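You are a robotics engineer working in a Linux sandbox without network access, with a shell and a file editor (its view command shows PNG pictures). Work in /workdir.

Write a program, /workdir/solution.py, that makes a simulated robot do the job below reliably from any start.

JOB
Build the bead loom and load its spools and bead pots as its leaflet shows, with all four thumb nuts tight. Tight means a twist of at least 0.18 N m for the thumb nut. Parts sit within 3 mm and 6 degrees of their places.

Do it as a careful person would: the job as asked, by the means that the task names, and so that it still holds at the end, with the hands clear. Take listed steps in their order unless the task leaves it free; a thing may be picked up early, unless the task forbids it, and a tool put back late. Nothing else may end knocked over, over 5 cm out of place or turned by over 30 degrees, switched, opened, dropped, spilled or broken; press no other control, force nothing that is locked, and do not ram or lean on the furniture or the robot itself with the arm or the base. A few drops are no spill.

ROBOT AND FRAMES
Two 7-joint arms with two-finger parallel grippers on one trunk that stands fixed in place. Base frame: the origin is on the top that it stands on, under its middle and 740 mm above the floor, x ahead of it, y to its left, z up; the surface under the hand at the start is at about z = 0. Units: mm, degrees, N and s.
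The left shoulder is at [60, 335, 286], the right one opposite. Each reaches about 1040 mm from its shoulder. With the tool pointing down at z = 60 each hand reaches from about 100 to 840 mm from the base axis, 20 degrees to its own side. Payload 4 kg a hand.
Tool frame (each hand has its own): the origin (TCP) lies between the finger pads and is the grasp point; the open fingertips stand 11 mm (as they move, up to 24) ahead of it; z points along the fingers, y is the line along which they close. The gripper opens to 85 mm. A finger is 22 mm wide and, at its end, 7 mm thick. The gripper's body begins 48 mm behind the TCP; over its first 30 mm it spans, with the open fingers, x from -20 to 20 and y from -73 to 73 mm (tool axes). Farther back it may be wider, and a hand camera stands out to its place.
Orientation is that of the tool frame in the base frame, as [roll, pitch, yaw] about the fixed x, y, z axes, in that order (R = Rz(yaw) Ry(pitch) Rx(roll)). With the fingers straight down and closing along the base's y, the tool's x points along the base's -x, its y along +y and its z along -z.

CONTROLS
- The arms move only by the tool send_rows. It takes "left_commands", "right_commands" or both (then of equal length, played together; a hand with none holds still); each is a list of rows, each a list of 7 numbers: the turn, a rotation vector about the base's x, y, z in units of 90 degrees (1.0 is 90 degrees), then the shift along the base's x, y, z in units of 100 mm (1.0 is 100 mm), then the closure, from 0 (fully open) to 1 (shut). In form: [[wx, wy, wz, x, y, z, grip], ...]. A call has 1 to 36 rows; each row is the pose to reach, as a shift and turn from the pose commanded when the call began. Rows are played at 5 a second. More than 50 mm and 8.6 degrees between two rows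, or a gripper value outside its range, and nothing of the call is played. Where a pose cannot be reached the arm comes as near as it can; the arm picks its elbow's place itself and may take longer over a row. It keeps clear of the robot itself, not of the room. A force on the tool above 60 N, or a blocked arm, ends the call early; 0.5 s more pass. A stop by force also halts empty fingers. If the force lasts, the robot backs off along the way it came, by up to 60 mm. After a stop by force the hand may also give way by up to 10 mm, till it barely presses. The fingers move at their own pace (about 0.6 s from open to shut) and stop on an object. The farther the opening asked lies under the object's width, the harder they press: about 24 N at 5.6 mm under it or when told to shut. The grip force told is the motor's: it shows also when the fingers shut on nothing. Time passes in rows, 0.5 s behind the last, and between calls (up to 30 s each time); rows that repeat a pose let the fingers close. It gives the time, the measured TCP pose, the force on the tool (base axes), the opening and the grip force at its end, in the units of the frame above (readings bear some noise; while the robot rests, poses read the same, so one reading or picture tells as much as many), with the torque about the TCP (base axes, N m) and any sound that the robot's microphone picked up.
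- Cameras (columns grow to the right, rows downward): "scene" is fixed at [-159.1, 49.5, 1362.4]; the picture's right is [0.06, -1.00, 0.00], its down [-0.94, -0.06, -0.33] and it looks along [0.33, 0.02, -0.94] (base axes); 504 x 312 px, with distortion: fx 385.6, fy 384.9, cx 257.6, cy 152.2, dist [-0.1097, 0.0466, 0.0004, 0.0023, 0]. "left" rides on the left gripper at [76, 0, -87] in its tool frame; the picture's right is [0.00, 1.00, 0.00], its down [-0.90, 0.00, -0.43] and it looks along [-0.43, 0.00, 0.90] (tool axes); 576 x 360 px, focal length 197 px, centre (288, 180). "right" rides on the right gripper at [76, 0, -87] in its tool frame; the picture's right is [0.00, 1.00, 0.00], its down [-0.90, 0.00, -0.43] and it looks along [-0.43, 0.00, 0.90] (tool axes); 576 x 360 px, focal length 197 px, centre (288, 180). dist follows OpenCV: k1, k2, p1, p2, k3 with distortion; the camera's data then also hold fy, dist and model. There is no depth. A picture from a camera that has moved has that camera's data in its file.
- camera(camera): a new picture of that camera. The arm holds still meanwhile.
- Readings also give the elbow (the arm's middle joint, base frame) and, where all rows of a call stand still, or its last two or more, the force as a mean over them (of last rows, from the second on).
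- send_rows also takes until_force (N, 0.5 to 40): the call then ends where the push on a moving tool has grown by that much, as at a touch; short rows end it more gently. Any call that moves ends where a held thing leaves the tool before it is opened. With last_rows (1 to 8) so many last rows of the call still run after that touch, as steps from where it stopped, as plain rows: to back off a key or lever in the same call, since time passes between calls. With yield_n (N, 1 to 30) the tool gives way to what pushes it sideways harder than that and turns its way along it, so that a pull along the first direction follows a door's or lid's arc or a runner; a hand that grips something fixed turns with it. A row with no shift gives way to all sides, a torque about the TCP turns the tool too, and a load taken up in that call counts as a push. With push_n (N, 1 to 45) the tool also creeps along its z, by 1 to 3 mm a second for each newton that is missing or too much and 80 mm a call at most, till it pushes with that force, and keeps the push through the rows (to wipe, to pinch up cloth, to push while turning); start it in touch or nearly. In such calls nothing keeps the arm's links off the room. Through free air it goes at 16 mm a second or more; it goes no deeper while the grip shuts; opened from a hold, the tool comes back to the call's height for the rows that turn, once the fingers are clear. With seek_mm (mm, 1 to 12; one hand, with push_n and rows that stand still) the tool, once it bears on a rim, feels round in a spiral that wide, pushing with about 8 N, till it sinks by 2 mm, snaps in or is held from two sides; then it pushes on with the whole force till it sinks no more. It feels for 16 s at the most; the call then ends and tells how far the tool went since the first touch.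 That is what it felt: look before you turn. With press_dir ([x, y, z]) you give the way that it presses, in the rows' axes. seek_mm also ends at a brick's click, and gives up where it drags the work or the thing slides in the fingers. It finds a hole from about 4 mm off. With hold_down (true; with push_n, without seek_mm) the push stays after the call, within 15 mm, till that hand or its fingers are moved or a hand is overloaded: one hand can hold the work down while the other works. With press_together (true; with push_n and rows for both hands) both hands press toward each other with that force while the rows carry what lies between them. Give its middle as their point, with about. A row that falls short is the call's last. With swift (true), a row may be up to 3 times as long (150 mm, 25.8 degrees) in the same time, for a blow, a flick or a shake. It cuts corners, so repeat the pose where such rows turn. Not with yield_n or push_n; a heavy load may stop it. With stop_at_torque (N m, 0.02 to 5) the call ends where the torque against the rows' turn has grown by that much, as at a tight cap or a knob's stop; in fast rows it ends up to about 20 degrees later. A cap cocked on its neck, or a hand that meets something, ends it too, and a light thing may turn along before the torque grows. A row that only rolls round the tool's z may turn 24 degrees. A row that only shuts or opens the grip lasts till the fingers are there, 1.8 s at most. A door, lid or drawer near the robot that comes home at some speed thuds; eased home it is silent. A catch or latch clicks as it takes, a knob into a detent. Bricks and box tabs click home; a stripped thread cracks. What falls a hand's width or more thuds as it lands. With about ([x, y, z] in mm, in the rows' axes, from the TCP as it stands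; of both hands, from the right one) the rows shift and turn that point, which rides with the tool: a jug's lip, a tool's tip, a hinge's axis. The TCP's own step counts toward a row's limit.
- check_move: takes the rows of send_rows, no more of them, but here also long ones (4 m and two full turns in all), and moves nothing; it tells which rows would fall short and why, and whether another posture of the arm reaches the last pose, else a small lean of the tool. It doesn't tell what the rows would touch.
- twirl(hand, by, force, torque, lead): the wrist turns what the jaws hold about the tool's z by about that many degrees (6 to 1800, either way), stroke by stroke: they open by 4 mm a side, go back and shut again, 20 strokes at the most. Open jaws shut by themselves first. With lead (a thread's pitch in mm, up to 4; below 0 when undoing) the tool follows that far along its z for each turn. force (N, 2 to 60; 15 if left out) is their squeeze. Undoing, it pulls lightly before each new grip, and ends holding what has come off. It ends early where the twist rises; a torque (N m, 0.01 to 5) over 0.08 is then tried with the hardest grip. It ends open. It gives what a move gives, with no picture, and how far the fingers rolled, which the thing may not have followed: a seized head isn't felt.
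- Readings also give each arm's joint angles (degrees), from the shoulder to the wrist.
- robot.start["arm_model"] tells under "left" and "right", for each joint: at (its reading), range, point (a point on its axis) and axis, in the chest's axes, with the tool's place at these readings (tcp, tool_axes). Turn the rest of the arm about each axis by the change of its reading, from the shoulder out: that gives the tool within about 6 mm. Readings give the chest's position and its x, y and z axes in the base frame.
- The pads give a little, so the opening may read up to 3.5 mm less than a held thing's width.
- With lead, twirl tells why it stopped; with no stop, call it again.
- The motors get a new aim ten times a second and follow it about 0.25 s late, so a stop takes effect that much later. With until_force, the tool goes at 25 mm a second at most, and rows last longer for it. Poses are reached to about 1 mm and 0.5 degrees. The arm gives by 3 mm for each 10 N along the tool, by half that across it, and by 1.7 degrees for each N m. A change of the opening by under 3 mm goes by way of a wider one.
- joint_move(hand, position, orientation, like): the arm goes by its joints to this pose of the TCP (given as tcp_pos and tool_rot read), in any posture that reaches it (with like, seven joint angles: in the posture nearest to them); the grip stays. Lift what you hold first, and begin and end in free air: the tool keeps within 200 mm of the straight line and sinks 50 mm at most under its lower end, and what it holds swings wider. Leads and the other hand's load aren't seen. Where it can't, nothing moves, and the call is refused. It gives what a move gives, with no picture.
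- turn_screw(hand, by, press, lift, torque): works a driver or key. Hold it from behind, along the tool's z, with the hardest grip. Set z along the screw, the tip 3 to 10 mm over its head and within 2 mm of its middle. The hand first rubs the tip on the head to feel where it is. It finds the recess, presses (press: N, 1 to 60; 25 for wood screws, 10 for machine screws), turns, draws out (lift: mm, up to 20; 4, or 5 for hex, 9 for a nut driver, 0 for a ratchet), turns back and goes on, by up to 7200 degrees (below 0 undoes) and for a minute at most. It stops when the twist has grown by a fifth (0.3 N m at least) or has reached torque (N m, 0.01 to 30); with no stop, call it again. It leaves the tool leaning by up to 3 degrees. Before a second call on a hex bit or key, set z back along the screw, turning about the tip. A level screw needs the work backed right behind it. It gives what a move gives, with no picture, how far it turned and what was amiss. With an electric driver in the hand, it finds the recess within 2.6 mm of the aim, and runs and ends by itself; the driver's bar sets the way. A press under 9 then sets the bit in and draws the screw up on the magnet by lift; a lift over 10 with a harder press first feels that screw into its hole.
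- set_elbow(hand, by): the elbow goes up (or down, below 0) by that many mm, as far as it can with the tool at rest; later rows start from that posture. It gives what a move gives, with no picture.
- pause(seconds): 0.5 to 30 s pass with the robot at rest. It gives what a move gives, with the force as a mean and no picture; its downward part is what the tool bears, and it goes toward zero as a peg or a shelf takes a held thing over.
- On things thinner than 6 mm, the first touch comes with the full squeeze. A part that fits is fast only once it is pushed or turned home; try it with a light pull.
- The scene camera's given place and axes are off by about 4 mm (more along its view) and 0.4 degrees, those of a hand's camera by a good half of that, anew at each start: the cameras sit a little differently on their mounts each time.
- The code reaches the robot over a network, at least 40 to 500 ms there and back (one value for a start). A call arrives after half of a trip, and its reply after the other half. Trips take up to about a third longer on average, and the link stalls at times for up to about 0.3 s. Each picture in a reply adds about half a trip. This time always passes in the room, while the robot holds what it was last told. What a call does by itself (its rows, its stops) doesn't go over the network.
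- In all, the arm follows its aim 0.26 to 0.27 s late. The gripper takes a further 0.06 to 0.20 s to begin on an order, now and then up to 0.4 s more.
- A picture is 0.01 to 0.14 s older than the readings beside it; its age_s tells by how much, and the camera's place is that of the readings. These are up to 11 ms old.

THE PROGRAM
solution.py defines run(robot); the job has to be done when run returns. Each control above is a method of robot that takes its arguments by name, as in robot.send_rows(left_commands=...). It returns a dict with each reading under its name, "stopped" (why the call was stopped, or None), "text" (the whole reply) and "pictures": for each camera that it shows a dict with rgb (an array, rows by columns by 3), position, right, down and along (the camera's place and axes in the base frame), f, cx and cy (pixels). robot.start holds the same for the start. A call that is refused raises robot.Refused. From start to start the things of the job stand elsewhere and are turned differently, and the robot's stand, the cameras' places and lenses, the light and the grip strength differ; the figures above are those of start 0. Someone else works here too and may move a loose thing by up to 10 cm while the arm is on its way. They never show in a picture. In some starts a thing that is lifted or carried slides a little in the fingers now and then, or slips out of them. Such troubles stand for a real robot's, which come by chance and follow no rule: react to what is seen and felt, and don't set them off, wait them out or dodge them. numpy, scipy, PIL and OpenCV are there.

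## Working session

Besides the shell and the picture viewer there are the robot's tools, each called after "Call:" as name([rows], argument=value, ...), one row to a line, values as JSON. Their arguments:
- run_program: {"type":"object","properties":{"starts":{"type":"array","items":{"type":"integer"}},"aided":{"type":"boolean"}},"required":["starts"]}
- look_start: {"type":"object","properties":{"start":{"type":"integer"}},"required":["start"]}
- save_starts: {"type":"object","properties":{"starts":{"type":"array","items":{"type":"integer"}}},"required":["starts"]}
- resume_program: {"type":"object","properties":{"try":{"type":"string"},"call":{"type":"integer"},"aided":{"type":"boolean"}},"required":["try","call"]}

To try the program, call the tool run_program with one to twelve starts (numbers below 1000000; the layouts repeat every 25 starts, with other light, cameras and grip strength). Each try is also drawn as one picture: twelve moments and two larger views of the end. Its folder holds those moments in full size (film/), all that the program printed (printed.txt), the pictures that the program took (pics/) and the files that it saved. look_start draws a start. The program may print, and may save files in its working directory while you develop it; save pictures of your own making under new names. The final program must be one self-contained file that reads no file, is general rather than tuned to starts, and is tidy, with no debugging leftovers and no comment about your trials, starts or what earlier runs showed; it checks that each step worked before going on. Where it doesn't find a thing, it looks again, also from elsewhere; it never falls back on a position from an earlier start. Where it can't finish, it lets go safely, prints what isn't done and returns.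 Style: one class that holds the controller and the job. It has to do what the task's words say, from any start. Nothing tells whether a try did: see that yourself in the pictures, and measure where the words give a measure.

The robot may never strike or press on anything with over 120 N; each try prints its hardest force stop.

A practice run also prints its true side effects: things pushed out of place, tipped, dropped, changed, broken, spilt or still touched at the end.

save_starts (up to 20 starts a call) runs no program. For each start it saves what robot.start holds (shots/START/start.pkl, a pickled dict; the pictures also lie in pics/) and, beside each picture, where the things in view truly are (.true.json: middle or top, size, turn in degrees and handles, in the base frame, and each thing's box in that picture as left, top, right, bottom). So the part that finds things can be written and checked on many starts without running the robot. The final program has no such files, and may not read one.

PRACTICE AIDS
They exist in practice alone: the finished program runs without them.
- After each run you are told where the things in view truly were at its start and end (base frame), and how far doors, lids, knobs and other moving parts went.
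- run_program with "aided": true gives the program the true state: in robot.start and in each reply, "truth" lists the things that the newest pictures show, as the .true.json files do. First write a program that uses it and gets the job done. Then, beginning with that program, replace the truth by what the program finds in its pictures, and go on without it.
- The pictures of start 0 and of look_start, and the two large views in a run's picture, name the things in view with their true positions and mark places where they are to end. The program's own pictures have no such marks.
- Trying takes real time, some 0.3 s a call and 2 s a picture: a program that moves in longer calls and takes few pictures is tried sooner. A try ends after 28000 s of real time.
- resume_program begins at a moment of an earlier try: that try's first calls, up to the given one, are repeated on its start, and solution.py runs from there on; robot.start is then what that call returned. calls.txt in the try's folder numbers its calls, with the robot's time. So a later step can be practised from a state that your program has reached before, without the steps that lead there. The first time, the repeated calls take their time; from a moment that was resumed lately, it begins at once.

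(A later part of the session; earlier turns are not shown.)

```bash
cd /workdir; cat runs/020_start5/trace.txt | cut -c1-260
```

```text
130 kit True [510. 610.] 25 {} ['left', 'right'] cpu 40
130 PLAN cheek[131.0, 138.0, 26.0]t0 right c2=g1+0+1 t0/0 gap33 seat[102.0, -54.0] 4s
170   seen pick_up 23 0.79=0.84x0.88 n134 [-0.3, 0.2, -0.0] 0.2
180   picked 15.9 [-0.2, 0.0, -0.6]
191   slide insert True  miss [0.4, 0.3, -0.2] F [0.1, -0.1, 0.0] gap 15.9
193   slide insert True  miss [0.7, -0.2, -0.2] F [0.2, -0.5, -1.6] gap 15.9
200   slide insert False nd): the force on the tool changed  miss [0.2, -0.1, 2.9] F [-0.1, 0.0, 1.2] gap 15.9
200   inserted
206   seen seat_part 26 0.54=0.73x0.55 n109 [0.4, 0.7, -0.0] -0.4
206 PLAN cheek[223.0, 67.0, 26.0]t0 left c3=g1+1+1 t0/0 gap33 seat[-102.0, -54.0] 3s
227   seen pick_up 27 0.79=0.85x0.88 n116 [-0.1, -0.1, -0.0] 0.1
237   picked 16.2 [0.8, 0.0, 0.4]
245   slide insert True  miss [-0.1, -0.8, -0.4] F [-1.0, -0.3, 0.1] gap 16.2
245   HELD slid 29 [-0.6, -0.0, -0.2] [0.0, -0.5, -0.0]
247   slide insert True  miss [-0.1, -0.3, -0.2] F [0.2, -0.4, -0.4] gap 16.2
251   slide insert False d): the force on the tool changed b miss [0.1, 0.3, 3.3] F [0.6, 0.7, 1.1] gap 16.2
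251   inserted
257   seen seat_part 30 0.67=0.84x0.63 n98 [0.4, -0.2, 0.0] -0.1
257 PLAN cheek[240.0, 552.0, 26.0]t0 left c3=g2+1+1 t0/0 gap33 seat[-102.0, 26.0] 2s
274   seen pick_up 31 0.78=0.83x0.87 n126 [-0.2, -0.2, -0.0] 0.0
284   picked 16.0 [0.3, 0.0, 0.0]
296   slide insert True  miss [-0.6, 0.4, -0.4] F [-1.4, 0.4, -0.7] gap 16.0
296   HELD slid 33 [-1.7, 0.1, 1.8] [-0.0, 2.8, 0.1]
296   base False [0.0, 0.0] 0.0
298   slide insert True  miss [0.1, 0.0, -0.1] F [0.0, -0.3, -0.2] gap 16.0
301   slide insert False d): the force on the tool changed b miss [-1.1, -1.1, 42.5] F [-0.1, -2.7, -1.5] gap 16.0
304   slide insert True  miss [0.2, -0.2, 1.7] F [-1.2, -5.1, 1.1] gap 16.0
304   inserted
310   base False [0.0, 0.0] 0.0
310   seen seat_part 34 0.49=0.69x0.49 n120 [-0.3, -0.2, -0.0] -0.4
310 PLAN cheek[41.0, 467.0, 26.0]t0 left c7=g2+2+3 t15/15 gap33 seat[102.0, 26.0] 2s
325   seen pick_up 35 0.48=0.75x0.41 n114 [0.4, -0.2, -0.0] 0.5
335   picked 15.9 [0.0, 0.0, -0.4]
343   base True [-0.7, 0.6] 0.12
346   slide insert True  miss [0.2, 0.0, 0.1] F [0.2, -0.3, -0.3] gap 15.9
346   HELD slid 37 [-2.0, 0.0, 0.5] [-0.0, -0.7, 0.1]
348   slide insert True  miss [0.1, -0.3, 0.1] F [-0.1, 0.8, -0.1] gap 15.9
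349   slide insert False ): the force on the tool changed by miss [0.0, -0.3, 79.2] F [0.7, -0.6, 0.3] gap 15.9
350   slide insert True  miss [0.1, 0.3, 0.2] F [-1.1, 0.4, 0.2] gap 15.9
352   slide insert True  miss [0.1, -0.1, -0.0] F [0.4, -0.7, -0.4] gap 15.9
354   slide insert True  miss [0.2, -0.5, -0.6] F [1.0, 0.2, 0.9] gap 15.9
356   slide insert False ): the force on the tool changed by miss [-0.4, 0.4, 79.1] F [-0.2, 1.5, -0.3] gap 15.9
356   SEEK ["left joints allow a turn about the tool's z of: [340.0, -150.0]", 'the left tool went since the first touch: [-0.4, -1.0, -76.7]']
369   inserted
376   seen seat_part 39 0.62=0.83x0.57 n83 [-0.5, -0.1, -0.0] 0.0
376 PLAN roller[396.0, 97.0, 12.0]t0 left c0=g0+0+0 t0/0 gap37 seat[122.0, -14.0] 0s
385   seen pick_up 40 0.61=0.68x0.79 n174 [-0.2, -0.0, 0.0] -0.0
395   picked 20.2 [-0.3, 0.0, 0.3]
397   base True [-1.0, -0.4] 0.14
402   slide insert True  miss [0.1, -0.0, -0.5] F [1.1, -0.8, -0.3] gap 20.2
404   slide insert True  miss [0.1, 0.1, 0.0] F [-0.5, 0.0, -0.9] gap 20.2
406   slide insert False ): the force on the tool changed by miss [-0.3, 0.3, 2.0] F [0.2, -0.1, -0.3] gap 20.2
406   inserted
412   seen seat_part 43 0.70=0.78x0.80 n114 [-0.2, -0.5, 0.0] -0.1
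412 PLAN roller[356.0, 507.0, 12.0]t0 left c0=g0+0+0 t0/0 gap37 seat[-122.0, -14.0] 0s
422   seen pick_up 44 0.63=0.69x0.84 n174 [0.3, -0.2, 0.0] -0.1
432   picked 20.0 [0.1, 0.0, -0.5]
439   slide insert True  miss [0.7, -0.4, -0.3] F [0.5, 0.3, 0.2] gap 20.0
441   slide insert True  miss [0.6, -0.6, 0.0] F [0.0, 0.0, -0.2] gap 20.0
444   slide insert False ): the force on the tool changed by miss [0.5, 0.1, 2.2] F [-0.2, 0.5, 0.8] gap 20.0
444   inserted
450   seen seat_part 47 0.57=0.66x0.75 n108 [-0.3, -0.7, 0.0] 0.4
450 PLAN comb[255.0, -7.0, 9.0]t0 left c0=g0+0+0 t0/0 gap37 seat[78.0, -14.0] 1s
462   seen pick_up 48 0.68=0.73x0.85 n108 [-0.1, 0.3, 0.0] 0.1
472   picked 20.1 [0.3, 0.0, -0.0]
478   slide insert True  miss [-0.2, 0.4, 0.2] F [0.0, -0.1, -0.5] gap 20.1
480   slide insert True  miss [0.2, -0.1, -0.1] F [0.2, 0.2, -0.8] gap 20.1
483   slide insert False ): the force on the tool changed by miss [-0.5, 0.0, 2.9] F [0.7, 0.1, 1.0] gap 20.1
483   inserted
489   seen seat_part 51 0.75=0.79x0.89 n86 [-0.7, 0.0, 0.0] -0.0
489 PLAN comb[365.0, 560.0, 9.0]t0 left c3=g2+1+0 t0/0 gap37 seat[-78.0, -14.0] 1s
503   seen pick_up 52 0.78=0.84x0.86 n102 [0.1, 0.1, 0.0] 0.2
514   picked 20.1 [-0.5, 0.0, 0.2]
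519   slide insert True  miss [-0.6, -0.3, -0.3] F [-0.2, 0.3, -0.2] gap 20.1
521   slide insert True  miss [-0.1, 0.2, -0.3] F [0.3, -0.1, -0.4] gap 20.1
523   slide insert False ): the force on the tool changed by miss [0.6, -0.5, 2.9] F [-0.2, 0.0, 0.6] gap 20.1
523   inserted
529   seen seat_part 55 0.65=0.70x0.86 n82 [0.8, -0.1, 0.0] 0.1
529 PLAN nut[224.0, 131.0, 8.0]t0 left c0=g0+0+0 t0/0 gap43 seat[78.0, 26.0] 0s
539   seen pick_up 56 0.66=0.71x0.87 n68 [0.3, 0.0, -0.0] 0.0
549   picked 25.5 [0.7, 0.0, 0.0]
555   slide insert True  miss [-0.3, -0.6, -0.3] F [0.4, 0.3, -0.6] gap 25.5
555   HELD slid 58 [-1.3, 0.1, 1.6] [0.0, -0.3, 0.0]
555   base False [0.0, 0.0] 0.0
557   slide insert True  miss [0.0, -1.1, -0.3] F [0.6, 0.1, -0.2] gap 25.5
562   slide insert False ): the force on the tool changed by miss [-0.3, -0.1, 7.0] F [-0.9, 0.5, 0.7] gap 25.5
563   slide insert True  miss [0.0, 0.1, -0.0] F [-0.2, -0.1, 0.0] gap 25.5
564   slide insert True  miss [0.5, -1.0, -0.3] F [0.4, 0.7, -0.4] gap 25.5
566   slide insert True  miss [0.4, 0.0, -0.7] F [0.1, 0.6, -0.4] gap 25.5
569   slide insert True  miss [0.0, -0.8, 0.8] F [1.6, -2.7, -0.1] gap 25.5
569   inserted
574   seen seat_part 60 0.70=0.75x0.88 n68 [0.1, -0.2, -0.0] 0.0
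588   twirl left 1260.0 970.0 6  from [357.8, 236.5, 120.2] [180.0, 0.0, -7.0] -11.0 to [358.6, 237.4, 117.4] [180.0, 0.0, 103.0]
666   base True [0.7, 0.3] 0.26
672   twirl left 1260.0 810.0 6  from [359.2, 236.8, 116.7] [180.0, 0.0, -172.0] 155.0 to [360.2, 237.1, 114.7] [-180.0, 0.0, 98.0]
749   base True [0.6, 0.5] 0.31
753   twirl left 620.0 384.0 5 the twist at the wrist rose to the torque asked for from [360.0, 237.5, 115.4] [180.0, 0.0, -96.0] 78.0 to [361.3, 237.2, 114.9] [180.0, 0.0, -78.0]
795   twirl left 360.0 1.0 2 the twist at the wrist rose to the torque asked for from [361.3, 237.2, 114.9] [180.0, 0.0, -78.0] 38.0 to [361.2, 236.8, 114.8] [180.0, 0.0, -81.0]
812   tight 2165.0
812 PLAN nut[154.0, 25.0, 8.0]t0 left c0=g0+0+0 t0/0 gap43 seat[78.0, -54.0] 0s
822   seen pick_up 64 0.74=0.79x0.88 n68 [-0.2, 0.5, 0.0] 0.0
833   picked 25.7 [-0.3, 0.0, 0.6]
840   slide insert True  miss [0.1, 0.1, -0.2] F [-0.2, -1.1, -0.7] gap 25.7
840   HELD slid 66 [-1.7, 0.0, 1.5] [0.0, 0.5, -0.0]
842   slide insert True  miss [-0.1, -0.2, -0.2] F [-0.7, 0.6, -0.5] gap 25.7
843   slide insert False ): the force on the tool changed by miss [-0.1, -0.0, 6.7] F [-0.6, -0.6, 0.2] gap 25.2
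844   slide insert True  miss [0.0, 0.7, -0.3] F [0.4, 0.3, -0.4] gap 25.2
846   slide insert True  miss [0.0, 0.5, 0.4] F [0.3, 0.4, -0.5] gap 25.2
847   slide insert True  miss [0.1, 0.9, 0.6] F [0.3, 0.7, 0.6] gap 25.2
853   slide insert False ): the force on the tool changed by miss [-0.4, 0.5, 0.5] F [-0.7, 0.6, 0.1] gap 24.4
853   inserted
857   seen seat_part 68 0.71=0.76x0.86 n68 [-0.2, -0.2, -0.0] 0.0
865   twirl left 1260.0 970.0 6  from [281.6, 245.6, 120.0] [180.0, 0.0, -36.0] 16.0 to [279.6, 248.0, 118.0] [180.0, -0.0, 74.0]
947   base True [-1.1, 1.4] -0.65
951   twirl left 1260.0 920.0 6  from [279.6, 247.7, 117.3] [-180.0, 0.0, -82.0] 60.0 to [276.0, 251.2, 115.1] [180.0, -0.0, 78.0]
1032   base True [-1.7, 1.6] -1.09
1039   twirl left 510.0 271.0 5 the twist at the wrist rose to the torque asked for from [276.7, 250.1, 113.8] [180.0, 0.0, -83.0] 62.0 to [276.1, 252.0, 113.5] [179.0, -0.0, -147.0]
1078   twirl left 360.0 2.0 2 the twist at the wrist rose to the torque asked for from [276.1, 252.0, 113.5] [179.0, -0.0, -147.0] 71.0 to [276.4, 252.4, 113.3] [179.0, -0.0, -150.0]
1094   tight 2163.0
1094 PLAN nut[361.0, 601.0, 8.0]t0 left c2=g0+1+1 t15/15 gap43 seat[-78.0, 26.0] 1s
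1108   seen pick_up 72 0.69=0.74x0.85 n68 [0.2, -0.6, -0.0] -0.0
1119   picked 25.5 [-0.3, 0.0, -0.0]
1122   base True [-0.7, 1.3] -0.5
1125   slide insert True  miss [0.3, -0.4, -0.1] F [-0.6, -0.3, 0.0] gap 25.5
1125   base False [0.0, 0.0] 0.0
1127   slide insert True  miss [0.2, 0.1, 0.4] F [-0.5, 0.0, -1.4] gap 25.5
1128   slide insert False ): the force on the tool changed by miss [-0.0, 0.2, 2.4] F [0.1, 1.2, 0.4] gap 25.4
1128   inserted
1133   base False [0.0, 0.0] 0.0
1133   seen seat_part 75 0.65=0.72x0.80 n72 [0.4, 1.1, 0.0] 0.0
1144   twirl left 1260.0 78.0 2 the arm was blocked (upper arm on something outside); the co from [375.7, 395.5, 118.8] [180.0, 0.0, -113.0] 124.0 to [375.4, 397.2, 119.3] [179.0, -0.0, 138.0]
1156   slide tighten False ): the arm was blocked (upper arm o miss [2.8, -12.4, -8.1] F [-0.2, -0.2, 0.4] gap 41.2
1166   base True [-0.5, 2.1] 0.48
1173   twirl left 1260.0 113.0 2 the arm was blocked (upper arm on something outside); the co from [374.9, 397.8, 119.6] [-180.0, 0.0, -83.0] 94.0 to [374.1, 399.7, 119.9] [180.0, 0.0, 140.0]
1184   slide tighten False ): the arm was blocked (upper arm o miss [2.4, -0.4, -10.2] F [0.4, 0.4, -0.1] gap 41.3
1185   slide rise False ): the arm was blocked (upper arm o miss [2.1, -1.6, -14.4] F [0.2, -0.4, 0.0] gap 41.3
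1186   slide rise False ): the arm was blocked (upper arm o miss [1.2, -2.6, -5.2] F [-0.3, -1.0, 0.9] gap 41.3
1194   base True [-0.3, 2.0] 0.49
1201   twirl left 1260.0 122.0 2 the arm was blocked (upper arm on something outside); the co from [374.4, 399.6, 119.0] [-180.0, -0.0, -82.0] 95.0 to [373.1, 401.4, 118.9] [180.0, -0.0, 140.0]
1213   slide tighten False ): the arm was blocked (upper arm o miss [2.2, -12.8, -10.1] F [-0.2, 0.2, -0.4] gap 41.0
1223   base True [-0.8, 1.2] 0.43
1229   twirl left 1260.0 122.0 2 the arm was blocked (upper arm on something outside); the co from [373.4, 401.1, 118.7] [180.0, 0.0, -82.0] 93.0 to [372.1, 402.7, 118.6] [180.0, -0.0, 140.0]
1241   slide tighten False ): the arm was blocked (upper arm o miss [2.5, -12.6, -8.7] F [0.8, 0.3, -0.2] gap 41.4
1251   base True [-0.5, 1.1] 0.37
1255   twirl left 1260.0 113.0 2 the arm was blocked (upper arm on something outside); the co from [372.3, 402.7, 119.2] [180.0, -0.0, -81.0] 94.0 to [371.8, 404.6, 119.1] [180.0, -0.0, 141.0]
1267   slide tighten False ): the arm was blocked (upper arm o miss [3.4, -12.3, -8.5] F [0.8, 0.4, 0.2] gap 41.2
1277   base True [0.1, 1.6] 0.14
1281   twirl left 1260.0 122.0 2 the arm was blocked (upper arm on something outside); the co from [372.1, 404.4, 118.6] [180.0, 0.0, -81.0] 95.0 to [371.6, 405.5, 118.5] [180.0, -0.0, 141.0]
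1293   slide tighten False ): the arm was blocked (upper arm o miss [1.8, -12.9, -10.9] F [-0.1, 0.5, -0.2] gap 41.1
1294   slide rise False ): the arm was blocked (upper arm o miss [0.4, 0.3, -15.3] F [-1.0, 0.3, 0.6] gap 41.1
1297   slide rise False ): the arm was blocked (upper arm o miss [1.5, -2.6, 2.1] F [-0.7, 0.2, 0.4] gap 41.1
1305   base True [-0.1, 1.2] 0.31
1310   twirl left 1260.0 122.0 2 the arm was blocked (upper arm on something outside); the co from [371.5, 405.9, 118.1] [180.0, 0.0, -81.0] 94.0 to [371.1, 406.6, 118.2] [180.0, 0.0, 141.0]
1322   slide tighten False ): the arm was blocked (upper arm o miss [1.8, -14.1, -10.5] F [-0.5, -0.3, -0.2] gap 41.0
1324   slide rise False ): the arm was blocked (upper arm o miss [2.8, -2.7, -3.3] F [-0.6, 0.2, -0.3] gap 41.0
1333   base True [-0.2, 1.0] 0.41
1337   twirl left 1260.0 113.0 2 the arm was blocked (upper arm on something outside); the co from [370.9, 407.3, 117.6] [180.0, 0.0, -80.0] 93.0 to [369.4, 408.7, 118.5] [179.0, -0.0, 141.0]
1349   slide tighten False ): the arm was blocked (upper arm o miss [2.3, -13.1, -9.0] F [0.2, 0.6, 0.3] gap 41.4
1350   NOT TIGHT 905.0
1350 PLAN nut[168.0, 291.0, 8.0]t0 right c3=g0+1+1 t15/15 gap43 seat[-78.0, -54.0] 1s
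1370   seen pick_up 84 0.77=0.84x0.83 n68 [-0.2, 0.3, -0.0] 0.0
1381   picked 25.5 [-0.3, 0.0, -0.3]
1387   base True [-0.9, 1.9] 0.43
1390   slide insert True  miss [-0.2, -0.2, 0.2] F [-0.3, 1.1, -0.1] gap 25.5
1390   base False [0.0, 0.0] 0.0
1392   slide insert True  miss [-0.3, 0.1, -0.2] F [-0.3, 0.4, -0.4] gap 25.5
1394   slide insert True  miss [0.0, 0.0, 2.5] F [-0.2, -0.7, 1.6] gap 25.5
1394   inserted
1398   base False [0.0, 0.0] 0.0
1398   seen seat_part 87 0.67=0.76x0.77 n72 [0.1, 0.3, -0.0] -0.0
1417   twirl left 1260.0 221.0 2 the arm was blocked (upper arm on something outside); the co from [369.6, 409.3, 117.8] [180.0, 0.0, -140.0] 153.0 to [368.5, 410.4, 117.2] [179.0, -0.0, 141.0]
1441   slide tighten False ): the arm was blocked (upper arm o miss [3.1, -11.6, -8.6] F [0.1, -0.3, -0.1] gap 41.2
1443   slide rise False ): the arm was blocked (upper arm o miss [2.6, -2.6, -3.0] F [0.3, 0.2, -1.5] gap 41.2
1451   base True [0.2, 1.0] 0.06
1456   twirl left 1260.0 113.0 2 the arm was blocked (upper arm on something outside); the co from [369.6, 410.3, 117.1] [-180.0, 0.0, -80.0] 94.0 to [369.0, 411.5, 116.9] [180.0, -0.0, 142.0]
1467   slide tighten False ): the arm was blocked (upper arm o miss [2.8, -1.5, -10.4] F [0.1, 0.0, 0.5] gap 41.1
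1468   slide rise False ): the arm was blocked (upper arm o miss [2.5, -3.9, -12.7] F [0.3, -0.2, 0.3] gap 41.1
1470   slide rise False ): the arm was blocked (upper arm o miss [1.2, -16.0, 3.3] F [-0.4, -0.7, -0.2] gap 41.1
1479   base True [-0.1, 1.2] 0.29
1484   twirl left 1161.0 112.0 2 the arm was blocked (upper arm on something outside); the co from [369.0, 411.8, 116.8] [180.0, 0.0, -80.0] 93.0 to [367.8, 413.4, 117.1] [180.0, -0.0, 142.0]
1496   slide tighten False ): the arm was blocked (upper arm o miss [2.5, -13.1, -9.2] F [-0.6, 0.3, 0.4] gap 41.3
1497   slide rise False ): the arm was blocked (upper arm o miss [-1.1, 0.5, -15.2] F [0.6, 0.7, -0.3] gap 41.3
1498   slide rise False ): the arm was blocked (upper arm o miss [2.7, -2.9, 1.0] F [0.6, -0.3, 0.2] gap 41.3
1506   base True [-0.6, 1.8] 0.46
1512   twirl left 1049.0 113.0 2 the arm was blocked (upper arm on something outside); the co from [368.1, 413.8, 115.9] [180.0, 0.0, -79.0] 94.0 to [367.5, 414.6, 115.9] [180.0, -0.0, 143.0]
1524   slide tighten False ): the arm was blocked (upper arm o miss [3.6, -12.5, -8.2] F [-0.1, -0.4, -0.2] gap 41.0
1526   slide rise False ): the arm was blocked (upper arm o miss [0.0, 0.0, -15.9] F [0.0, 0.0, -0.2] gap 41.0
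1527   slide rise False ): the arm was blocked (upper arm o miss [2.8, -1.4, 1.6] F [0.1, 0.6, 0.6] gap 41.0
1535   base True [-0.0, 1.0] 0.18
1542   twirl left 936.0 112.0 2 the arm was blocked (upper arm on something outside); the co from [366.6, 415.0, 115.5] [180.0, 0.0, -79.0] 93.0 to [367.4, 416.3, 115.4] [180.0, -0.0, 144.0]
1554   slide tighten False ): the arm was blocked (upper arm o miss [2.8, -13.8, -8.3] F [0.4, 0.3, 0.3] gap 41.2
1556   slide rise False ): the arm was blocked (upper arm o miss [2.4, -2.7, -4.2] F [-1.2, 0.4, -0.6] gap 41.2
1564   base True [0.1, 1.5] 0.28
1569   twirl left 824.0 113.0 2 the arm was blocked (upper arm on something outside); the co from [367.3, 416.5, 115.9] [180.0, 0.0, -79.0] 94.0 to [366.2, 418.0, 115.9] [180.0, -0.0, 144.0]
1581   slide tighten False ): the arm was blocked (upper arm o miss [2.5, -12.5, -8.9] F [0.9, -0.3, -0.2] gap 41.2
1583   slide rise False ): the arm was blocked (upper arm o miss [2.9, -2.8, -3.9] F [0.4, 0.1, -0.4] gap 41.2
1592   base True [-0.2, 1.4] 0.3
1597   twirl left 711.0 113.0 2 the arm was blocked (upper arm on something outside); the co from [367.0, 418.1, 114.7] [180.0, -0.0, -79.0] 95.0 to [366.0, 419.2, 114.6] [180.0, -0.0, 144.0]
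1609   slide tighten False ): the arm was blocked (upper arm o miss [2.8, -0.2, -11.1] F [-0.3, 0.3, 0.1] gap 41.3
1610   slide rise False ): the arm was blocked (upper arm o miss [2.3, -4.6, -16.0] F [-0.4, 0.6, 0.5] gap 41.3
1612   slide rise False ): the arm was blocked (upper arm o miss [2.8, -16.0, 3.6] F [0.4, 0.0, -0.2] gap 41.3
1620   base True [-0.3, 1.1] 0.18
1626   twirl left 598.0 55.0 2 the twist at the wrist rose to the torque asked for from [365.8, 419.7, 114.6] [180.0, 0.0, -78.0] 95.0 to [366.0, 419.1, 114.9] [-180.0, -0.0, -85.0]
1641   twirl left 543.0 1.0 2 the twist at the wrist rose to the torque asked for from [366.0, 419.1, 114.9] [-180.0, -0.0, -85.0] 99.0 to [365.9, 419.3, 114.9] [180.0, 0.0, -88.0]
1658   tight 1858.0
1665   twirl left 1260.0 128.0 2 the arm was blocked (upper arm on something outside); the co from [285.9, 423.6, 120.3] [-180.0, 0.0, -78.0] 100.0 to [285.9, 426.0, 120.4] [180.0, -0.0, 144.0]
1678   slide tighten False ): the arm was blocked (upper arm o miss [2.1, -9.7, -8.2] F [-0.4, 0.3, -0.2] gap 40.3
1680   slide rise False ): the arm was blocked (upper arm o miss [2.2, -12.7, 2.4] F [0.8, 0.5, -0.2] gap 40.3
1689   base True [-0.5, 2.5] -0.34
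1696   twirl left 1260.0 141.0 2 the arm was blocked (upper arm on something outside); the co from [286.0, 426.7, 119.0] [180.0, -0.0, -63.0] 88.0 to [285.7, 428.6, 118.7] [180.0, -0.0, 145.0]
1708   slide tighten False ): the arm was blocked (upper arm o miss [2.2, -10.3, -8.5] F [-0.9, -0.3, 0.2] gap 41.1
1711   TRAVEL FAILED left [-82.0, 38.0, -94.0, 134.0, 49.0, 61.0, 174.0] [-23.0, 5.0, 0.0, 133.0, -0.0, 42.0, 87.0] stopped (left hand): the arm was blocked (upper arm on something outside); the commanded pose is now the measured one way True
1720   base True [-0.2, 2.6] -0.22
1724   twirl left 1260.0 100.0 2 the arm was blocked (upper arm on something outside); the co from [285.6, 429.0, 119.2] [-180.0, -0.0, -108.0] 134.0 to [286.2, 431.2, 119.2] [180.0, -0.0, 146.0]
1737   slide tighten False ): the arm was blocked (upper arm o miss [2.4, -9.5, -8.6] F [-0.9, 0.7, -0.3] gap 40.7
1740   slide rise False ): the arm was blocked (upper arm o miss [0.7, -11.5, 1.6] F [0.8, 0.2, 0.5] gap 40.7
1748   base True [-0.0, 2.3] -0.37
1753   twirl left 1260.0 93.0 2 the arm was blocked (upper arm on something outside); the co from [286.4, 431.9, 119.2] [-180.0, -0.0, -109.0] 134.0 to [286.8, 433.9, 119.1] [180.0, -0.0, 147.0]
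1765   slide tighten False ): the arm was blocked (upper arm o miss [1.6, -11.2, -11.6] F [-0.5, 0.2, 0.6] gap 40.2
1768   slide rise False ): the arm was blocked (upper arm o miss [2.5, 1.3, -6.2] F [-0.5, -1.0, -0.2] gap 40.2
1776   base True [0.2, 1.7] -0.41
1781   twirl left 1260.0 93.0 2 the arm was blocked (upper arm on something outside); the co from [287.3, 433.8, 118.6] [-180.0, -0.0, -109.0] 134.0 to [287.0, 435.8, 118.7] [180.0, -0.0, 147.0]
1793   slide tighten False ): the arm was blocked (upper arm o miss [2.5, -10.4, -8.4] F [0.5, 0.0, -0.5] gap 41.1
1795   slide rise False ): the arm was blocked (upper arm o miss [0.3, -10.7, 2.3] F [0.5, -0.7, 0.3] gap 41.1
1804   base True [-0.4, 2.0] -0.23
1810   twirl left 1260.0 93.0 2 the arm was blocked (upper arm on something outside); the co from [287.3, 436.3, 118.1] [180.0, 0.0, -110.0] 134.0 to [287.1, 437.8, 118.1] [180.0, -0.0, 148.0]
1822   slide tighten False ): the arm was blocked (upper arm o miss [1.7, -10.0, -8.2] F [-1.1, -0.5, 0.0] gap 40.4
1824   slide rise False ): the arm was blocked (upper arm o miss [-0.6, -11.1, 1.9] F [0.1, -0.4, -0.9] gap 40.4
1833   base True [-0.5, 2.0] -0.23
1840   twirl left 1260.0 93.0 2 the arm was blocked (upper arm on something outside); the co from [287.2, 437.2, 118.5] [-180.0, -0.0, -110.0] 136.0 to [285.9, 441.2, 118.2] [180.0, -0.0, 149.0]
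1851   slide tighten False ): the arm was blocked (upper arm o miss [1.2, -9.7, -9.2] F [-0.9, 0.6, 0.9] gap 40.7
1853   NOT TIGHT 741.0
```

```bash
cd /workdir && cat runs/020_start6/trace.txt | cut -c1-260
```

```text
117 kit True [510. 710.] 21 {} ['left', 'right'] cpu 29
117 PLAN cheek[308.0, 193.0, 26.0]t0 right c3=g2+0+1 t0/0 gap33 seat[102.0, 26.0] 7s
156   seen pick_up 19 0.76=0.83x0.84 n105 [-0.1, -0.1, -0.0] -0.2
166   picked 15.8 [-0.4, 0.0, 0.0]
174   slide insert False d): the force on the tool changed b miss [0.2, -0.1, 9.4] F [1.2, -0.1, 1.0] gap 15.8
175   slide insert True  miss [0.1, 0.7, -0.3] F [-0.1, 0.2, 0.0] gap 15.8
175   HELD slid 21 [1.2, 0.0, 0.2] [-0.0, 2.7, 0.1]
177   slide insert False d): the force on the tool changed b miss [0.5, 1.7, 15.7] F [-0.1, -0.1, 0.6] gap 15.8
178   slide insert True  miss [-1.2, 0.7, -0.6] F [-0.1, 3.3, -0.2] gap 15.8
179   slide insert True  miss [0.1, 2.1, 0.8] F [-1.0, 3.8, 0.3] gap 15.8
179   HELD slid 22 [0.6, 0.0, 0.4] [-0.0, 2.4, 0.0]
179   base True [-0.0, -1.5] -0.2
182   slide insert True  miss [-0.6, 0.8, 3.1] F [0.4, 3.2, -0.1] gap 15.8
189   slide insert False nd): the force on the tool changed  miss [0.0, -1.5, 17.3] F [0.3, 4.1, 0.3] gap 15.8
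191   slide insert False d): the force on the tool changed b miss [0.1, 0.2, 16.3] F [-0.8, 0.7, 1.2] gap 15.8
192   slide insert True  miss [0.4, -1.4, 0.4] F [-0.3, 3.1, -0.5] gap 15.8
193   slide insert True  miss [0.7, -3.2, -1.9] F [-1.7, 2.6, -0.1] gap 15.8
193   HELD slid 23 [-1.1, 0.1, 4.2] [0.1, -1.5, 0.2]
193   base True [0.6, -3.1] -0.32
195   slide insert True  miss [0.1, -2.6, -3.1] F [0.7, 2.4, -1.4] gap 15.8
199   slide settle False  miss [-0.7, -4.1, -3.0] F [-0.3, -2.6, 0.2] gap 15.8
203   slide insert False nd): the force on the tool changed  miss [-0.8, -0.7, 13.2] F [0.4, -1.0, 0.6] gap 15.8
204   slide insert False d): the force on the tool changed b miss [0.1, 0.0, 12.2] F [-0.6, -0.4, 0.8] gap 15.8
206   slide insert True  miss [0.9, -1.1, 0.3] F [0.9, 1.6, -0.2] gap 15.8
207   slide insert True  miss [0.6, -1.5, -1.1] F [-0.5, 0.5, -0.5] gap 15.8
207   base True [0.4, -0.6] -0.01
209   slide insert True  miss [0.3, -0.3, -0.9] F [-0.6, 0.3, -0.8] gap 15.8
217   slide insert False nd): the force on the tool changed  miss [-0.6, 0.4, 13.3] F [-0.9, -1.1, 1.6] gap 15.8
218   slide insert False d): the force on the tool changed b miss [0.1, 0.0, 12.2] F [0.4, -1.4, 1.0] gap 15.8
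220   slide insert True  miss [0.3, -1.1, -0.1] F [-0.9, -0.4, 0.3] gap 15.8
220   INSERT FAILED
221   slide rise False  miss [-0.8, -1.8, -13.9] F [0.5, -0.5, -0.4] gap 15.8
235   slide set_down False nd): the force on the tool changed  miss [-0.9, 0.7, 12.8] F [-0.3, 0.4, -0.3] gap 15.8
273   SEARCH [159.0, 173.0] 29 views 26-31 gone ['cheek[159.0, 170.0, 38.0]t3'] new ['cheek[158.0, 170.0, 26.0]t0 0.71'] moved []
273 PLAN cheek[307.0, 671.0, 26.0]t0 left c3=g1+1+1 t0/0 gap33 seat[-102.0, 26.0] 4s
295   seen pick_up 32 0.77=0.81x0.90 n134 [-0.5, 0.3, -0.0] 0.1
306   picked 16.0 [-0.1, 0.0, 0.6]
308   base True [0.6, -0.4] 0.01
311   slide insert True  miss [-0.2, 0.0, -0.6] F [-0.1, 0.3, -1.2] gap 16.0
311   HELD slid 34 [-0.6, 0.1, -0.2] [-0.0, -0.0, 0.3]
311   base True [-0.7, 0.5] 0.08
313   slide insert True  miss [-0.7, 0.3, 0.5] F [0.1, -0.3, -0.1] gap 16.0
321   slide insert False d): the force on the tool changed b miss [0.0, -0.4, 3.0] F [0.2, -0.8, 0.5] gap 16.0
321   inserted
327   seen seat_part 35 0.74=0.79x0.87 n112 [-0.7, -1.5, -0.0] 0.3
327 PLAN cheek[226.0, 211.0, 26.0]t0 right c4=g2+1+1 t0/0 gap33 seat[102.0, -54.0] 10s
355   seen pick_up 36 0.77=0.82x0.89 n105 [-0.1, -0.4, -0.0] -0.1
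365   picked 16.0 [0.0, 0.0, -0.4]
377   slide insert True  miss [-0.6, 0.2, -0.8] F [1.1, -1.6, -0.4] gap 16.0
379   slide insert True  miss [0.3, -0.7, -0.4] F [-0.3, 0.0, -0.8] gap 16.0
387   slide insert True  miss [0.6, 0.4, 2.8] F [-1.2, -2.0, 3.7] gap 16.0
387   inserted
394   seen seat_part 39 0.57=0.74x0.60 n80 [0.6, 0.2, -0.0] 0.0
394 PLAN cheek[158.0, 170.0, 26.0]t0 right c3=g2+0+1 t0/0 gap33 seat[102.0, 26.0] 7s
413   seen pick_up 40 0.72=0.82x0.78 n126 [-0.4, -0.7, -0.0] -0.1
423   picked 16.0 [0.2, 0.0, 0.3]
431   slide insert True  miss [0.9, 0.6, 0.4] F [0.0, -0.1, -0.1] gap 16.0
431   HELD slid 42 [-0.4, 0.1, -0.1] [-0.1, -1.8, 0.2]
431   base False [0.0, 0.0] 0.0
433   slide insert True  miss [0.4, 0.0, -0.8] F [-0.4, -0.2, -0.8] gap 16.0
441   slide insert True  miss [-0.3, 0.9, 2.6] F [-0.8, -2.1, 3.7] gap 16.0
441   inserted
448   base False [0.0, 0.0] 0.0
448   seen seat_part 43 0.72=0.76x0.90 n100 [-0.1, 0.6, 0.0] 0.3
448 PLAN cheek[82.0, 478.0, 26.0]t0 left c5=g1+1+3 t15/15 gap33 seat[-102.0, -54.0] 2s
470   seen pick_up 44 0.56=0.74x0.58 n118 [0.4, -0.1, -0.0] 0.3
480   picked 16.0 [-0.9, 0.0, 0.3]
484   base True [-0.7, -0.5] 0.19
487   slide insert True  miss [-0.5, 0.7, -0.1] F [-0.2, 0.1, -0.7] gap 16.0
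489   slide insert True  miss [0.1, 0.3, -0.1] F [-0.6, 0.1, -0.1] gap 16.0
494   slide insert False d): the force on the tool changed b miss [-0.0, -0.2, 2.9] F [-0.8, 0.1, 0.1] gap 16.0
494   inserted
500   seen seat_part 47 0.74=0.82x0.81 n90 [-0.4, 0.1, -0.0] -0.1
500 PLAN roller[302.0, 597.0, 12.0]t0 left c0=g0+0+0 t0/0 gap37 seat[122.0, -14.0] 0s
509   seen pick_up 48 0.60=0.66x0.82 n174 [0.3, -0.3, 0.0] -0.3
519   picked 19.9 [-0.9, 0.0, 0.7]
528   slide insert True  miss [-0.6, -0.1, 0.5] F [-0.4, 0.5, -0.4] gap 19.6
530   slide insert True  miss [-0.3, -0.1, 0.6] F [-0.2, -0.5, -1.5] gap 19.6
532   slide insert False ): the force on the tool changed by miss [-0.1, -0.1, 1.6] F [-1.2, -0.3, 0.4] gap 19.6
532   inserted
538   seen seat_part 51 0.60=0.70x0.72 n121 [0.2, -0.3, 0.0] 0.1
538 PLAN roller[132.0, 91.0, 12.0]t0 left c0=g0+0+0 t0/0 gap37 seat[-122.0, -14.0] 0s
547   seen pick_up 52 0.63=0.67x0.88 n174 [-0.2, -0.0, 0.0] 0.0
559   picked 19.9 [0.3, 0.0, 0.4]
565   base True [-0.2, 0.9] -0.09
570   slide insert True  miss [0.0, -0.2, 0.5] F [0.6, -0.2, -0.4] gap 19.9
570   base True [0.2, -0.6] 0.11
572   slide insert True  miss [-0.1, -0.2, -0.8] F [-0.6, -0.4, -1.3] gap 19.9
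574   slide insert False ): the force on the tool changed by miss [0.2, 0.7, 2.2] F [0.3, -0.4, 0.7] gap 19.9
574   inserted
580   seen seat_part 55 0.64=0.71x0.83 n114 [0.9, 0.5, 0.0] 0.1
580 PLAN comb[189.0, 661.0, 9.0]t0 left c0=g0+0+0 t0/0 gap37 seat[78.0, -14.0] 1s
589   seen pick_up 56 0.73=0.81x0.82 n108 [0.0, -0.1, 0.0] 0.0
599   picked 20.1 [-0.3, 0.0, -0.4]
607   slide insert True  miss [-1.0, -0.1, 0.2] F [-0.3, -0.1, 0.2] gap 20.1
609   slide insert True  miss [-0.3, -0.2, -0.3] F [0.8, 0.5, -0.1] gap 20.1
611   slide insert False ): the force on the tool changed by miss [0.1, 0.1, 3.0] F [-0.6, -0.3, 0.8] gap 20.1
611   inserted
617   seen seat_part 59 0.73=0.79x0.85 n89 [0.1, -0.6, 0.0] 0.1
617 PLAN comb[341.0, 131.0, 9.0]t0 left c0=g0+0+0 t0/0 gap37 seat[-78.0, -14.0] 0s
626   seen pick_up 60 0.83=0.87x0.90 n108 [0.2, -0.3, 0.0] 0.0
636   picked 19.8 [-0.3, 0.0, -0.1]
641   base True [-0.2, 0.6] -0.08
644   slide insert True  miss [-0.1, -0.0, 0.5] F [-0.9, -0.5, -0.5] gap 19.8
644   HELD slid 62 [-0.8, 0.1, 3.8] [0.0, 1.1, 0.1]
646   slide insert True  miss [-0.5, 0.2, 0.1] F [-0.6, 0.0, 0.0] gap 19.8
648   slide insert True  miss [-0.7, -0.1, 0.4] F [-0.8, 0.0, -0.1] gap 19.8
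648   inserted
654   seen seat_part 63 0.70=0.75x0.86 n86 [-0.1, 0.1, -0.0] 0.3
654 PLAN nut[128.0, 614.0, 8.0]t0 left c0=g0+0+0 t0/0 gap43 seat[78.0, 26.0] 0s
663   seen pick_up 64 0.80=0.85x0.87 n68 [-0.0, -0.4, -0.0] -0.0
674   picked 24.0 [0.4, 0.0, 0.5]
678   base True [-0.4, -0.6] 0.17
681   slide insert True  miss [-0.7, -0.4, 0.0] F [-0.4, -0.1, -0.9] gap 24.0
683   slide insert True  miss [-0.7, 0.9, 0.0] F [-0.2, -0.2, 0.1] gap 24.0
686   slide insert False ): the force on the tool changed by miss [0.1, -0.3, 2.4] F [0.2, 0.3, 0.1] gap 24.0
686   inserted
691   seen seat_part 67 0.66=0.70x0.88 n68 [-0.8, -0.0, -0.0] 0.0
699   twirl left 1260.0 840.0 6  from [370.6, 320.6, 120.2] [180.0, 0.0, -120.0] 117.0 to [370.6, 321.1, 117.9] [180.0, 0.0, 120.0]
781   twirl left 1260.0 840.0 6  from [371.2, 320.5, 117.2] [-180.0, -0.0, -120.0] 118.0 to [370.8, 321.0, 116.9] [180.0, 0.0, 120.0]
862   twirl left 720.0 492.0 6 the twist at the wrist rose to the torque asked for from [371.2, 320.1, 114.7] [-180.0, 0.0, -120.0] 117.0 to [371.2, 320.2, 114.6] [180.0, 0.0, -95.0]
916   twirl left 360.0 1.0 2 the twist at the wrist rose to the torque asked for from [371.2, 320.2, 114.6] [180.0, 0.0, -95.0] 66.0 to [371.1, 319.8, 114.5] [180.0, 0.0, -101.0]
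933   tight 2173.0
933 PLAN nut[137.0, 285.0, 8.0]t0 right c4=g2+1+1 t15/15 gap43 seat[78.0, -54.0] 3s
951   seen pick_up 71 0.74=0.83x0.79 n68 [0.2, -0.4, -0.0] -0.0
963   picked 23.9 [-0.6, 0.0, 0.3]
970   slide insert True  miss [-0.6, -0.9, -0.9] F [0.1, -0.4, -0.3] gap 23.9
970   HELD slid 73 [-2.0, 0.0, 2.7] [-0.0, -0.8, 0.0]
970   base False [0.0, 0.0] 0.0
972   slide insert True  miss [0.1, 0.3, -0.9] F [0.2, 0.3, 0.0] gap 23.9
976   slide insert False d): the force on the tool changed b miss [0.2, 0.5, 6.2] F [-0.7, 0.7, -0.9] gap 23.9
977   slide insert True  miss [0.4, 0.5, 0.4] F [0.6, 0.6, -0.3] gap 23.9
978   slide insert True  miss [0.0, -0.0, 0.0] F [0.3, 0.3, 0.2] gap 23.9
978   base False [0.0, 0.0] 0.0
980   slide insert True  miss [1.3, -0.1, 0.6] F [-0.5, 0.1, -0.5] gap 23.9
983   slide insert True  miss [-0.7, 1.6, 0.4] F [1.0, 2.6, 0.9] gap 23.9
983   inserted
988   base True [-0.8, -0.9] 0.13
988   seen seat_part 75 0.64=0.70x0.82 n72 [-0.1, 0.2, -0.0] 0.0
999   twirl right 1260.0 750.0 5  from [290.7, 319.8, 120.0] [-180.0, 0.0, -60.0] -130.0 to [290.8, 319.2, 118.7] [180.0, 0.0, -90.0]
1073   twirl right 1260.0 900.0 6  from [291.2, 319.6, 117.8] [180.0, -0.0, -90.0] -160.0 to [290.9, 319.7, 116.5] [180.0, 0.0, -90.0]
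1158   twirl right 750.0 508.0 5 the twist at the wrist rose to the torque asked for from [290.5, 319.1, 115.5] [-180.0, -0.0, -90.0] -160.0 to [290.9, 319.6, 114.0] [180.0, 0.0, -24.0]
1211   twirl right 360.0 1.0 2 the twist at the wrist rose to the torque asked for from [290.9, 319.6, 114.0] [180.0, 0.0, -24.0] -94.0 to [291.0, 319.5, 113.9] [180.0, 0.0, -26.0]
1228   tight 2159.0
1228 PLAN nut[171.0, 352.0, 8.0]t0 left c7=g1+3+3 t30/30 gap43 seat[-78.0, 26.0] 3s
1250   seen pick_up 79 0.74=0.82x0.81 n75 [0.2, -0.2, 0.0] -0.0
1272   SEARCH [183.0, 351.0] 40 views 80-83 gone ['nut[171.0, 352.0, 8.0]t0'] new ['nut[173.0, 423.0, 8.0]t0 0.49'] moved []
1272   PICK FAILED 85.0 
1272 PLAN nut[173.0, 423.0, 8.0]t0 left c6=g1+2+2 t30/30 gap43 seat[-78.0, 26.0] 2s
1287   seen pick_up 84 0.74=0.79x0.89 n74 [-0.3, -0.3, 0.0] -0.0
1298   picked 25.5 [-0.1, 0.0, 0.5]
1300   base True [-0.6, 0.4] 0.08
1303   slide insert True  miss [-0.1, 0.3, -0.7] F [0.3, 0.4, 0.1] gap 25.5
1303   HELD slid 86 [-1.4, 0.0, 1.5] [-0.0, 1.0, 0.0]
1305   slide insert True  miss [-0.3, -0.2, -0.3] F [0.3, -0.4, -0.4] gap 25.5
1307   slide insert True  miss [-0.9, 0.9, 2.1] F [-1.2, 0.3, 4.3] gap 25.5
1307   inserted
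1312   seen seat_part 87 0.59=0.68x0.77 n76 [0.3, -0.8, -0.0] 0.0
1316   base True [0.2, 0.7] -0.29
1323   twirl left 1260.0 940.0 6  from [371.0, 475.3, 118.9] [180.0, 0.0, 15.0] 11.0 to [369.8, 475.4, 116.8] [179.0, 0.0, 155.0]
1407   twirl left 1260.0 800.0 5  from [370.9, 475.9, 117.8] [180.0, 0.0, -120.0] 145.0 to [370.2, 475.9, 115.0] [-180.0, 0.0, 160.0]
1485   twirl left 660.0 408.0 4 the twist at the wrist rose to the torque asked for from [369.6, 476.3, 115.4] [180.0, -0.0, -120.0] 145.0 to [370.2, 475.8, 114.2] [180.0, -0.0, -145.0]
1528   twirl left 360.0 1.0 2 the twist at the wrist rose to the torque asked for from [370.2, 475.8, 114.2] [180.0, -0.0, -145.0] 134.0 to [370.4, 475.8, 113.9] [180.0, -0.0, -149.0]
1544   tight 2149.0
1544 PLAN nut[128.0, 401.0, 8.0]t0 left c6=g1+3+3 t30/30 gap43 seat[-78.0, -54.0] 1s
1558   seen pick_up 91 0.72=0.84x0.72 n75 [0.7, 0.1, -0.0] 0.0
1569   slide rise False ): the held thing left the tool; th miss [-0.5, -1.9, -0.3] F [-0.4, -0.1, 0.2] gap 0.0
1578   seen sight_base 92 0.00=0.00x0.00 n0.0 [0.0, 0.0, 0.0] 0.0
1578   base False [0.0, 0.0] 0.0
1578   SEARCH [145.0, 408.0] 51 views 92-94 gone [] new ['nut[118.0, 354.0, 7.0]t178 0.43'] moved []
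1578   PICK FAILED 84.9 
1578 PLAN nut NONE 9s
1618   base True [0.9, -0.0] -0.24
1618   SEARCH [345.0, 397.0] 60 views 95-102 gone [] new [] moved ['red pot[465.0, 349.0, 15.0]t0>red pot[465.0, 349.0, 16.0]t0', 'teal pot[452.0, 459.0, 15.0]t0>teal pot[452.0, 459.0, 16.0]t0']
1721   SEARCH [252.0, 318.0] 584 views 103-122 gone ['nut[118.0, 354.0, 7.0]t178'] new [] moved []
1745   SEARCH [500.0, -97.0] 3 views 123-126 gone [] new [] moved []
1757   SEARCH [293.0, -105.0] 10 views 127-130 gone [] new [] moved []
1772   SEARCH [127.0, 359.0] 22 views 131-134 gone [] new ['nut[120.0, 355.0, 8.0]t174 0.49'] moved []
```

```bash
cd /workdir && ls -la --time-style=full-iso runs/020_start5 runs/020_start6 | cut -c30-; ls --time-style=full-iso -l runs/020_start5/pics | sed -n '2p;$p' | cut -c30-; grep -n twirl runs/020_start5/calls.txt | head -3; head -30 runs/020_start5/calls.txt | cut -c1-150
```

```text
 4096 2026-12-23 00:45:23.557757507 +0000 .
 4096 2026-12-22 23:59:56.417657833 +0000 ..
15087 1970-01-01 00:00:00.000000000 +0000 calls.txt
 4096 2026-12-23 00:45:23.325757499 +0000 film
14521 1970-01-01 00:00:00.000000000 +0000 film.png
35493 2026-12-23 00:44:11.681754880 +0000 log.pkl
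12288 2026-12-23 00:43:38.669980553 +0000 pics
  318 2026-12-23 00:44:11.663991666 +0000 printed.txt
01456 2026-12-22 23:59:56.423225261 +0000 solution.py
20083 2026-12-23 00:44:05.588194188 +0000 trace.txt



 4096 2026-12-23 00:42:03.125750182 +0000 .
 4096 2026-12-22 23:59:56.417657833 +0000 ..
13001 1970-01-01 00:00:00.000000000 +0000 calls.txt
 4096 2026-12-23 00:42:02.913750174 +0000 film
58600 1970-01-01 00:00:00.000000000 +0000 film.png
01900 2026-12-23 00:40:45.449747343 +0000 log.pkl
12288 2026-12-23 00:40:36.048785988 +0000 pics
  360 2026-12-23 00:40:45.429747342 +0000 printed.txt
01456 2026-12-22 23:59:54.825657774 +0000 solution.py
12697 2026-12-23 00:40:40.045747145 +0000 trace.txt
91 1970-01-01 00:00:00.000000000 +0000 000_left.json
00 1970-01-01 00:00:00.000000000 +0000 736_left.png
275:275 652.2 s twirl
287:287 734.6 s twirl
298:298 795.1 s twirl
1 3.8 s joint_move
2 5.9 s joint_move
3 6.2 s camera
4 8.3 s joint_move
5 8.6 s camera
6 10.7 s joint_move
7 11.0 s camera
8 21.8 s joint_move
9 22.1 s camera
10 27.7 s joint_move
11 28.1 s camera
12 30.3 s joint_move
13 33.4 s joint_move
14 37.0 s joint_move
15 40.4 s joint_move
16 40.7 s camera
17 42.6 s joint_move
18 42.9 s camera
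19 47.3 s joint_move
20 47.6 s camera
21 50.3 s joint_move
22 50.6 s camera
23 56.7 s joint_move
24 57.0 s camera
25 62.0 s joint_move
26 66.4 s joint_move
27 66.7 s camera
28 73.6 s joint_move
29 73.9 s camera
30 77.2 s joint_move
```

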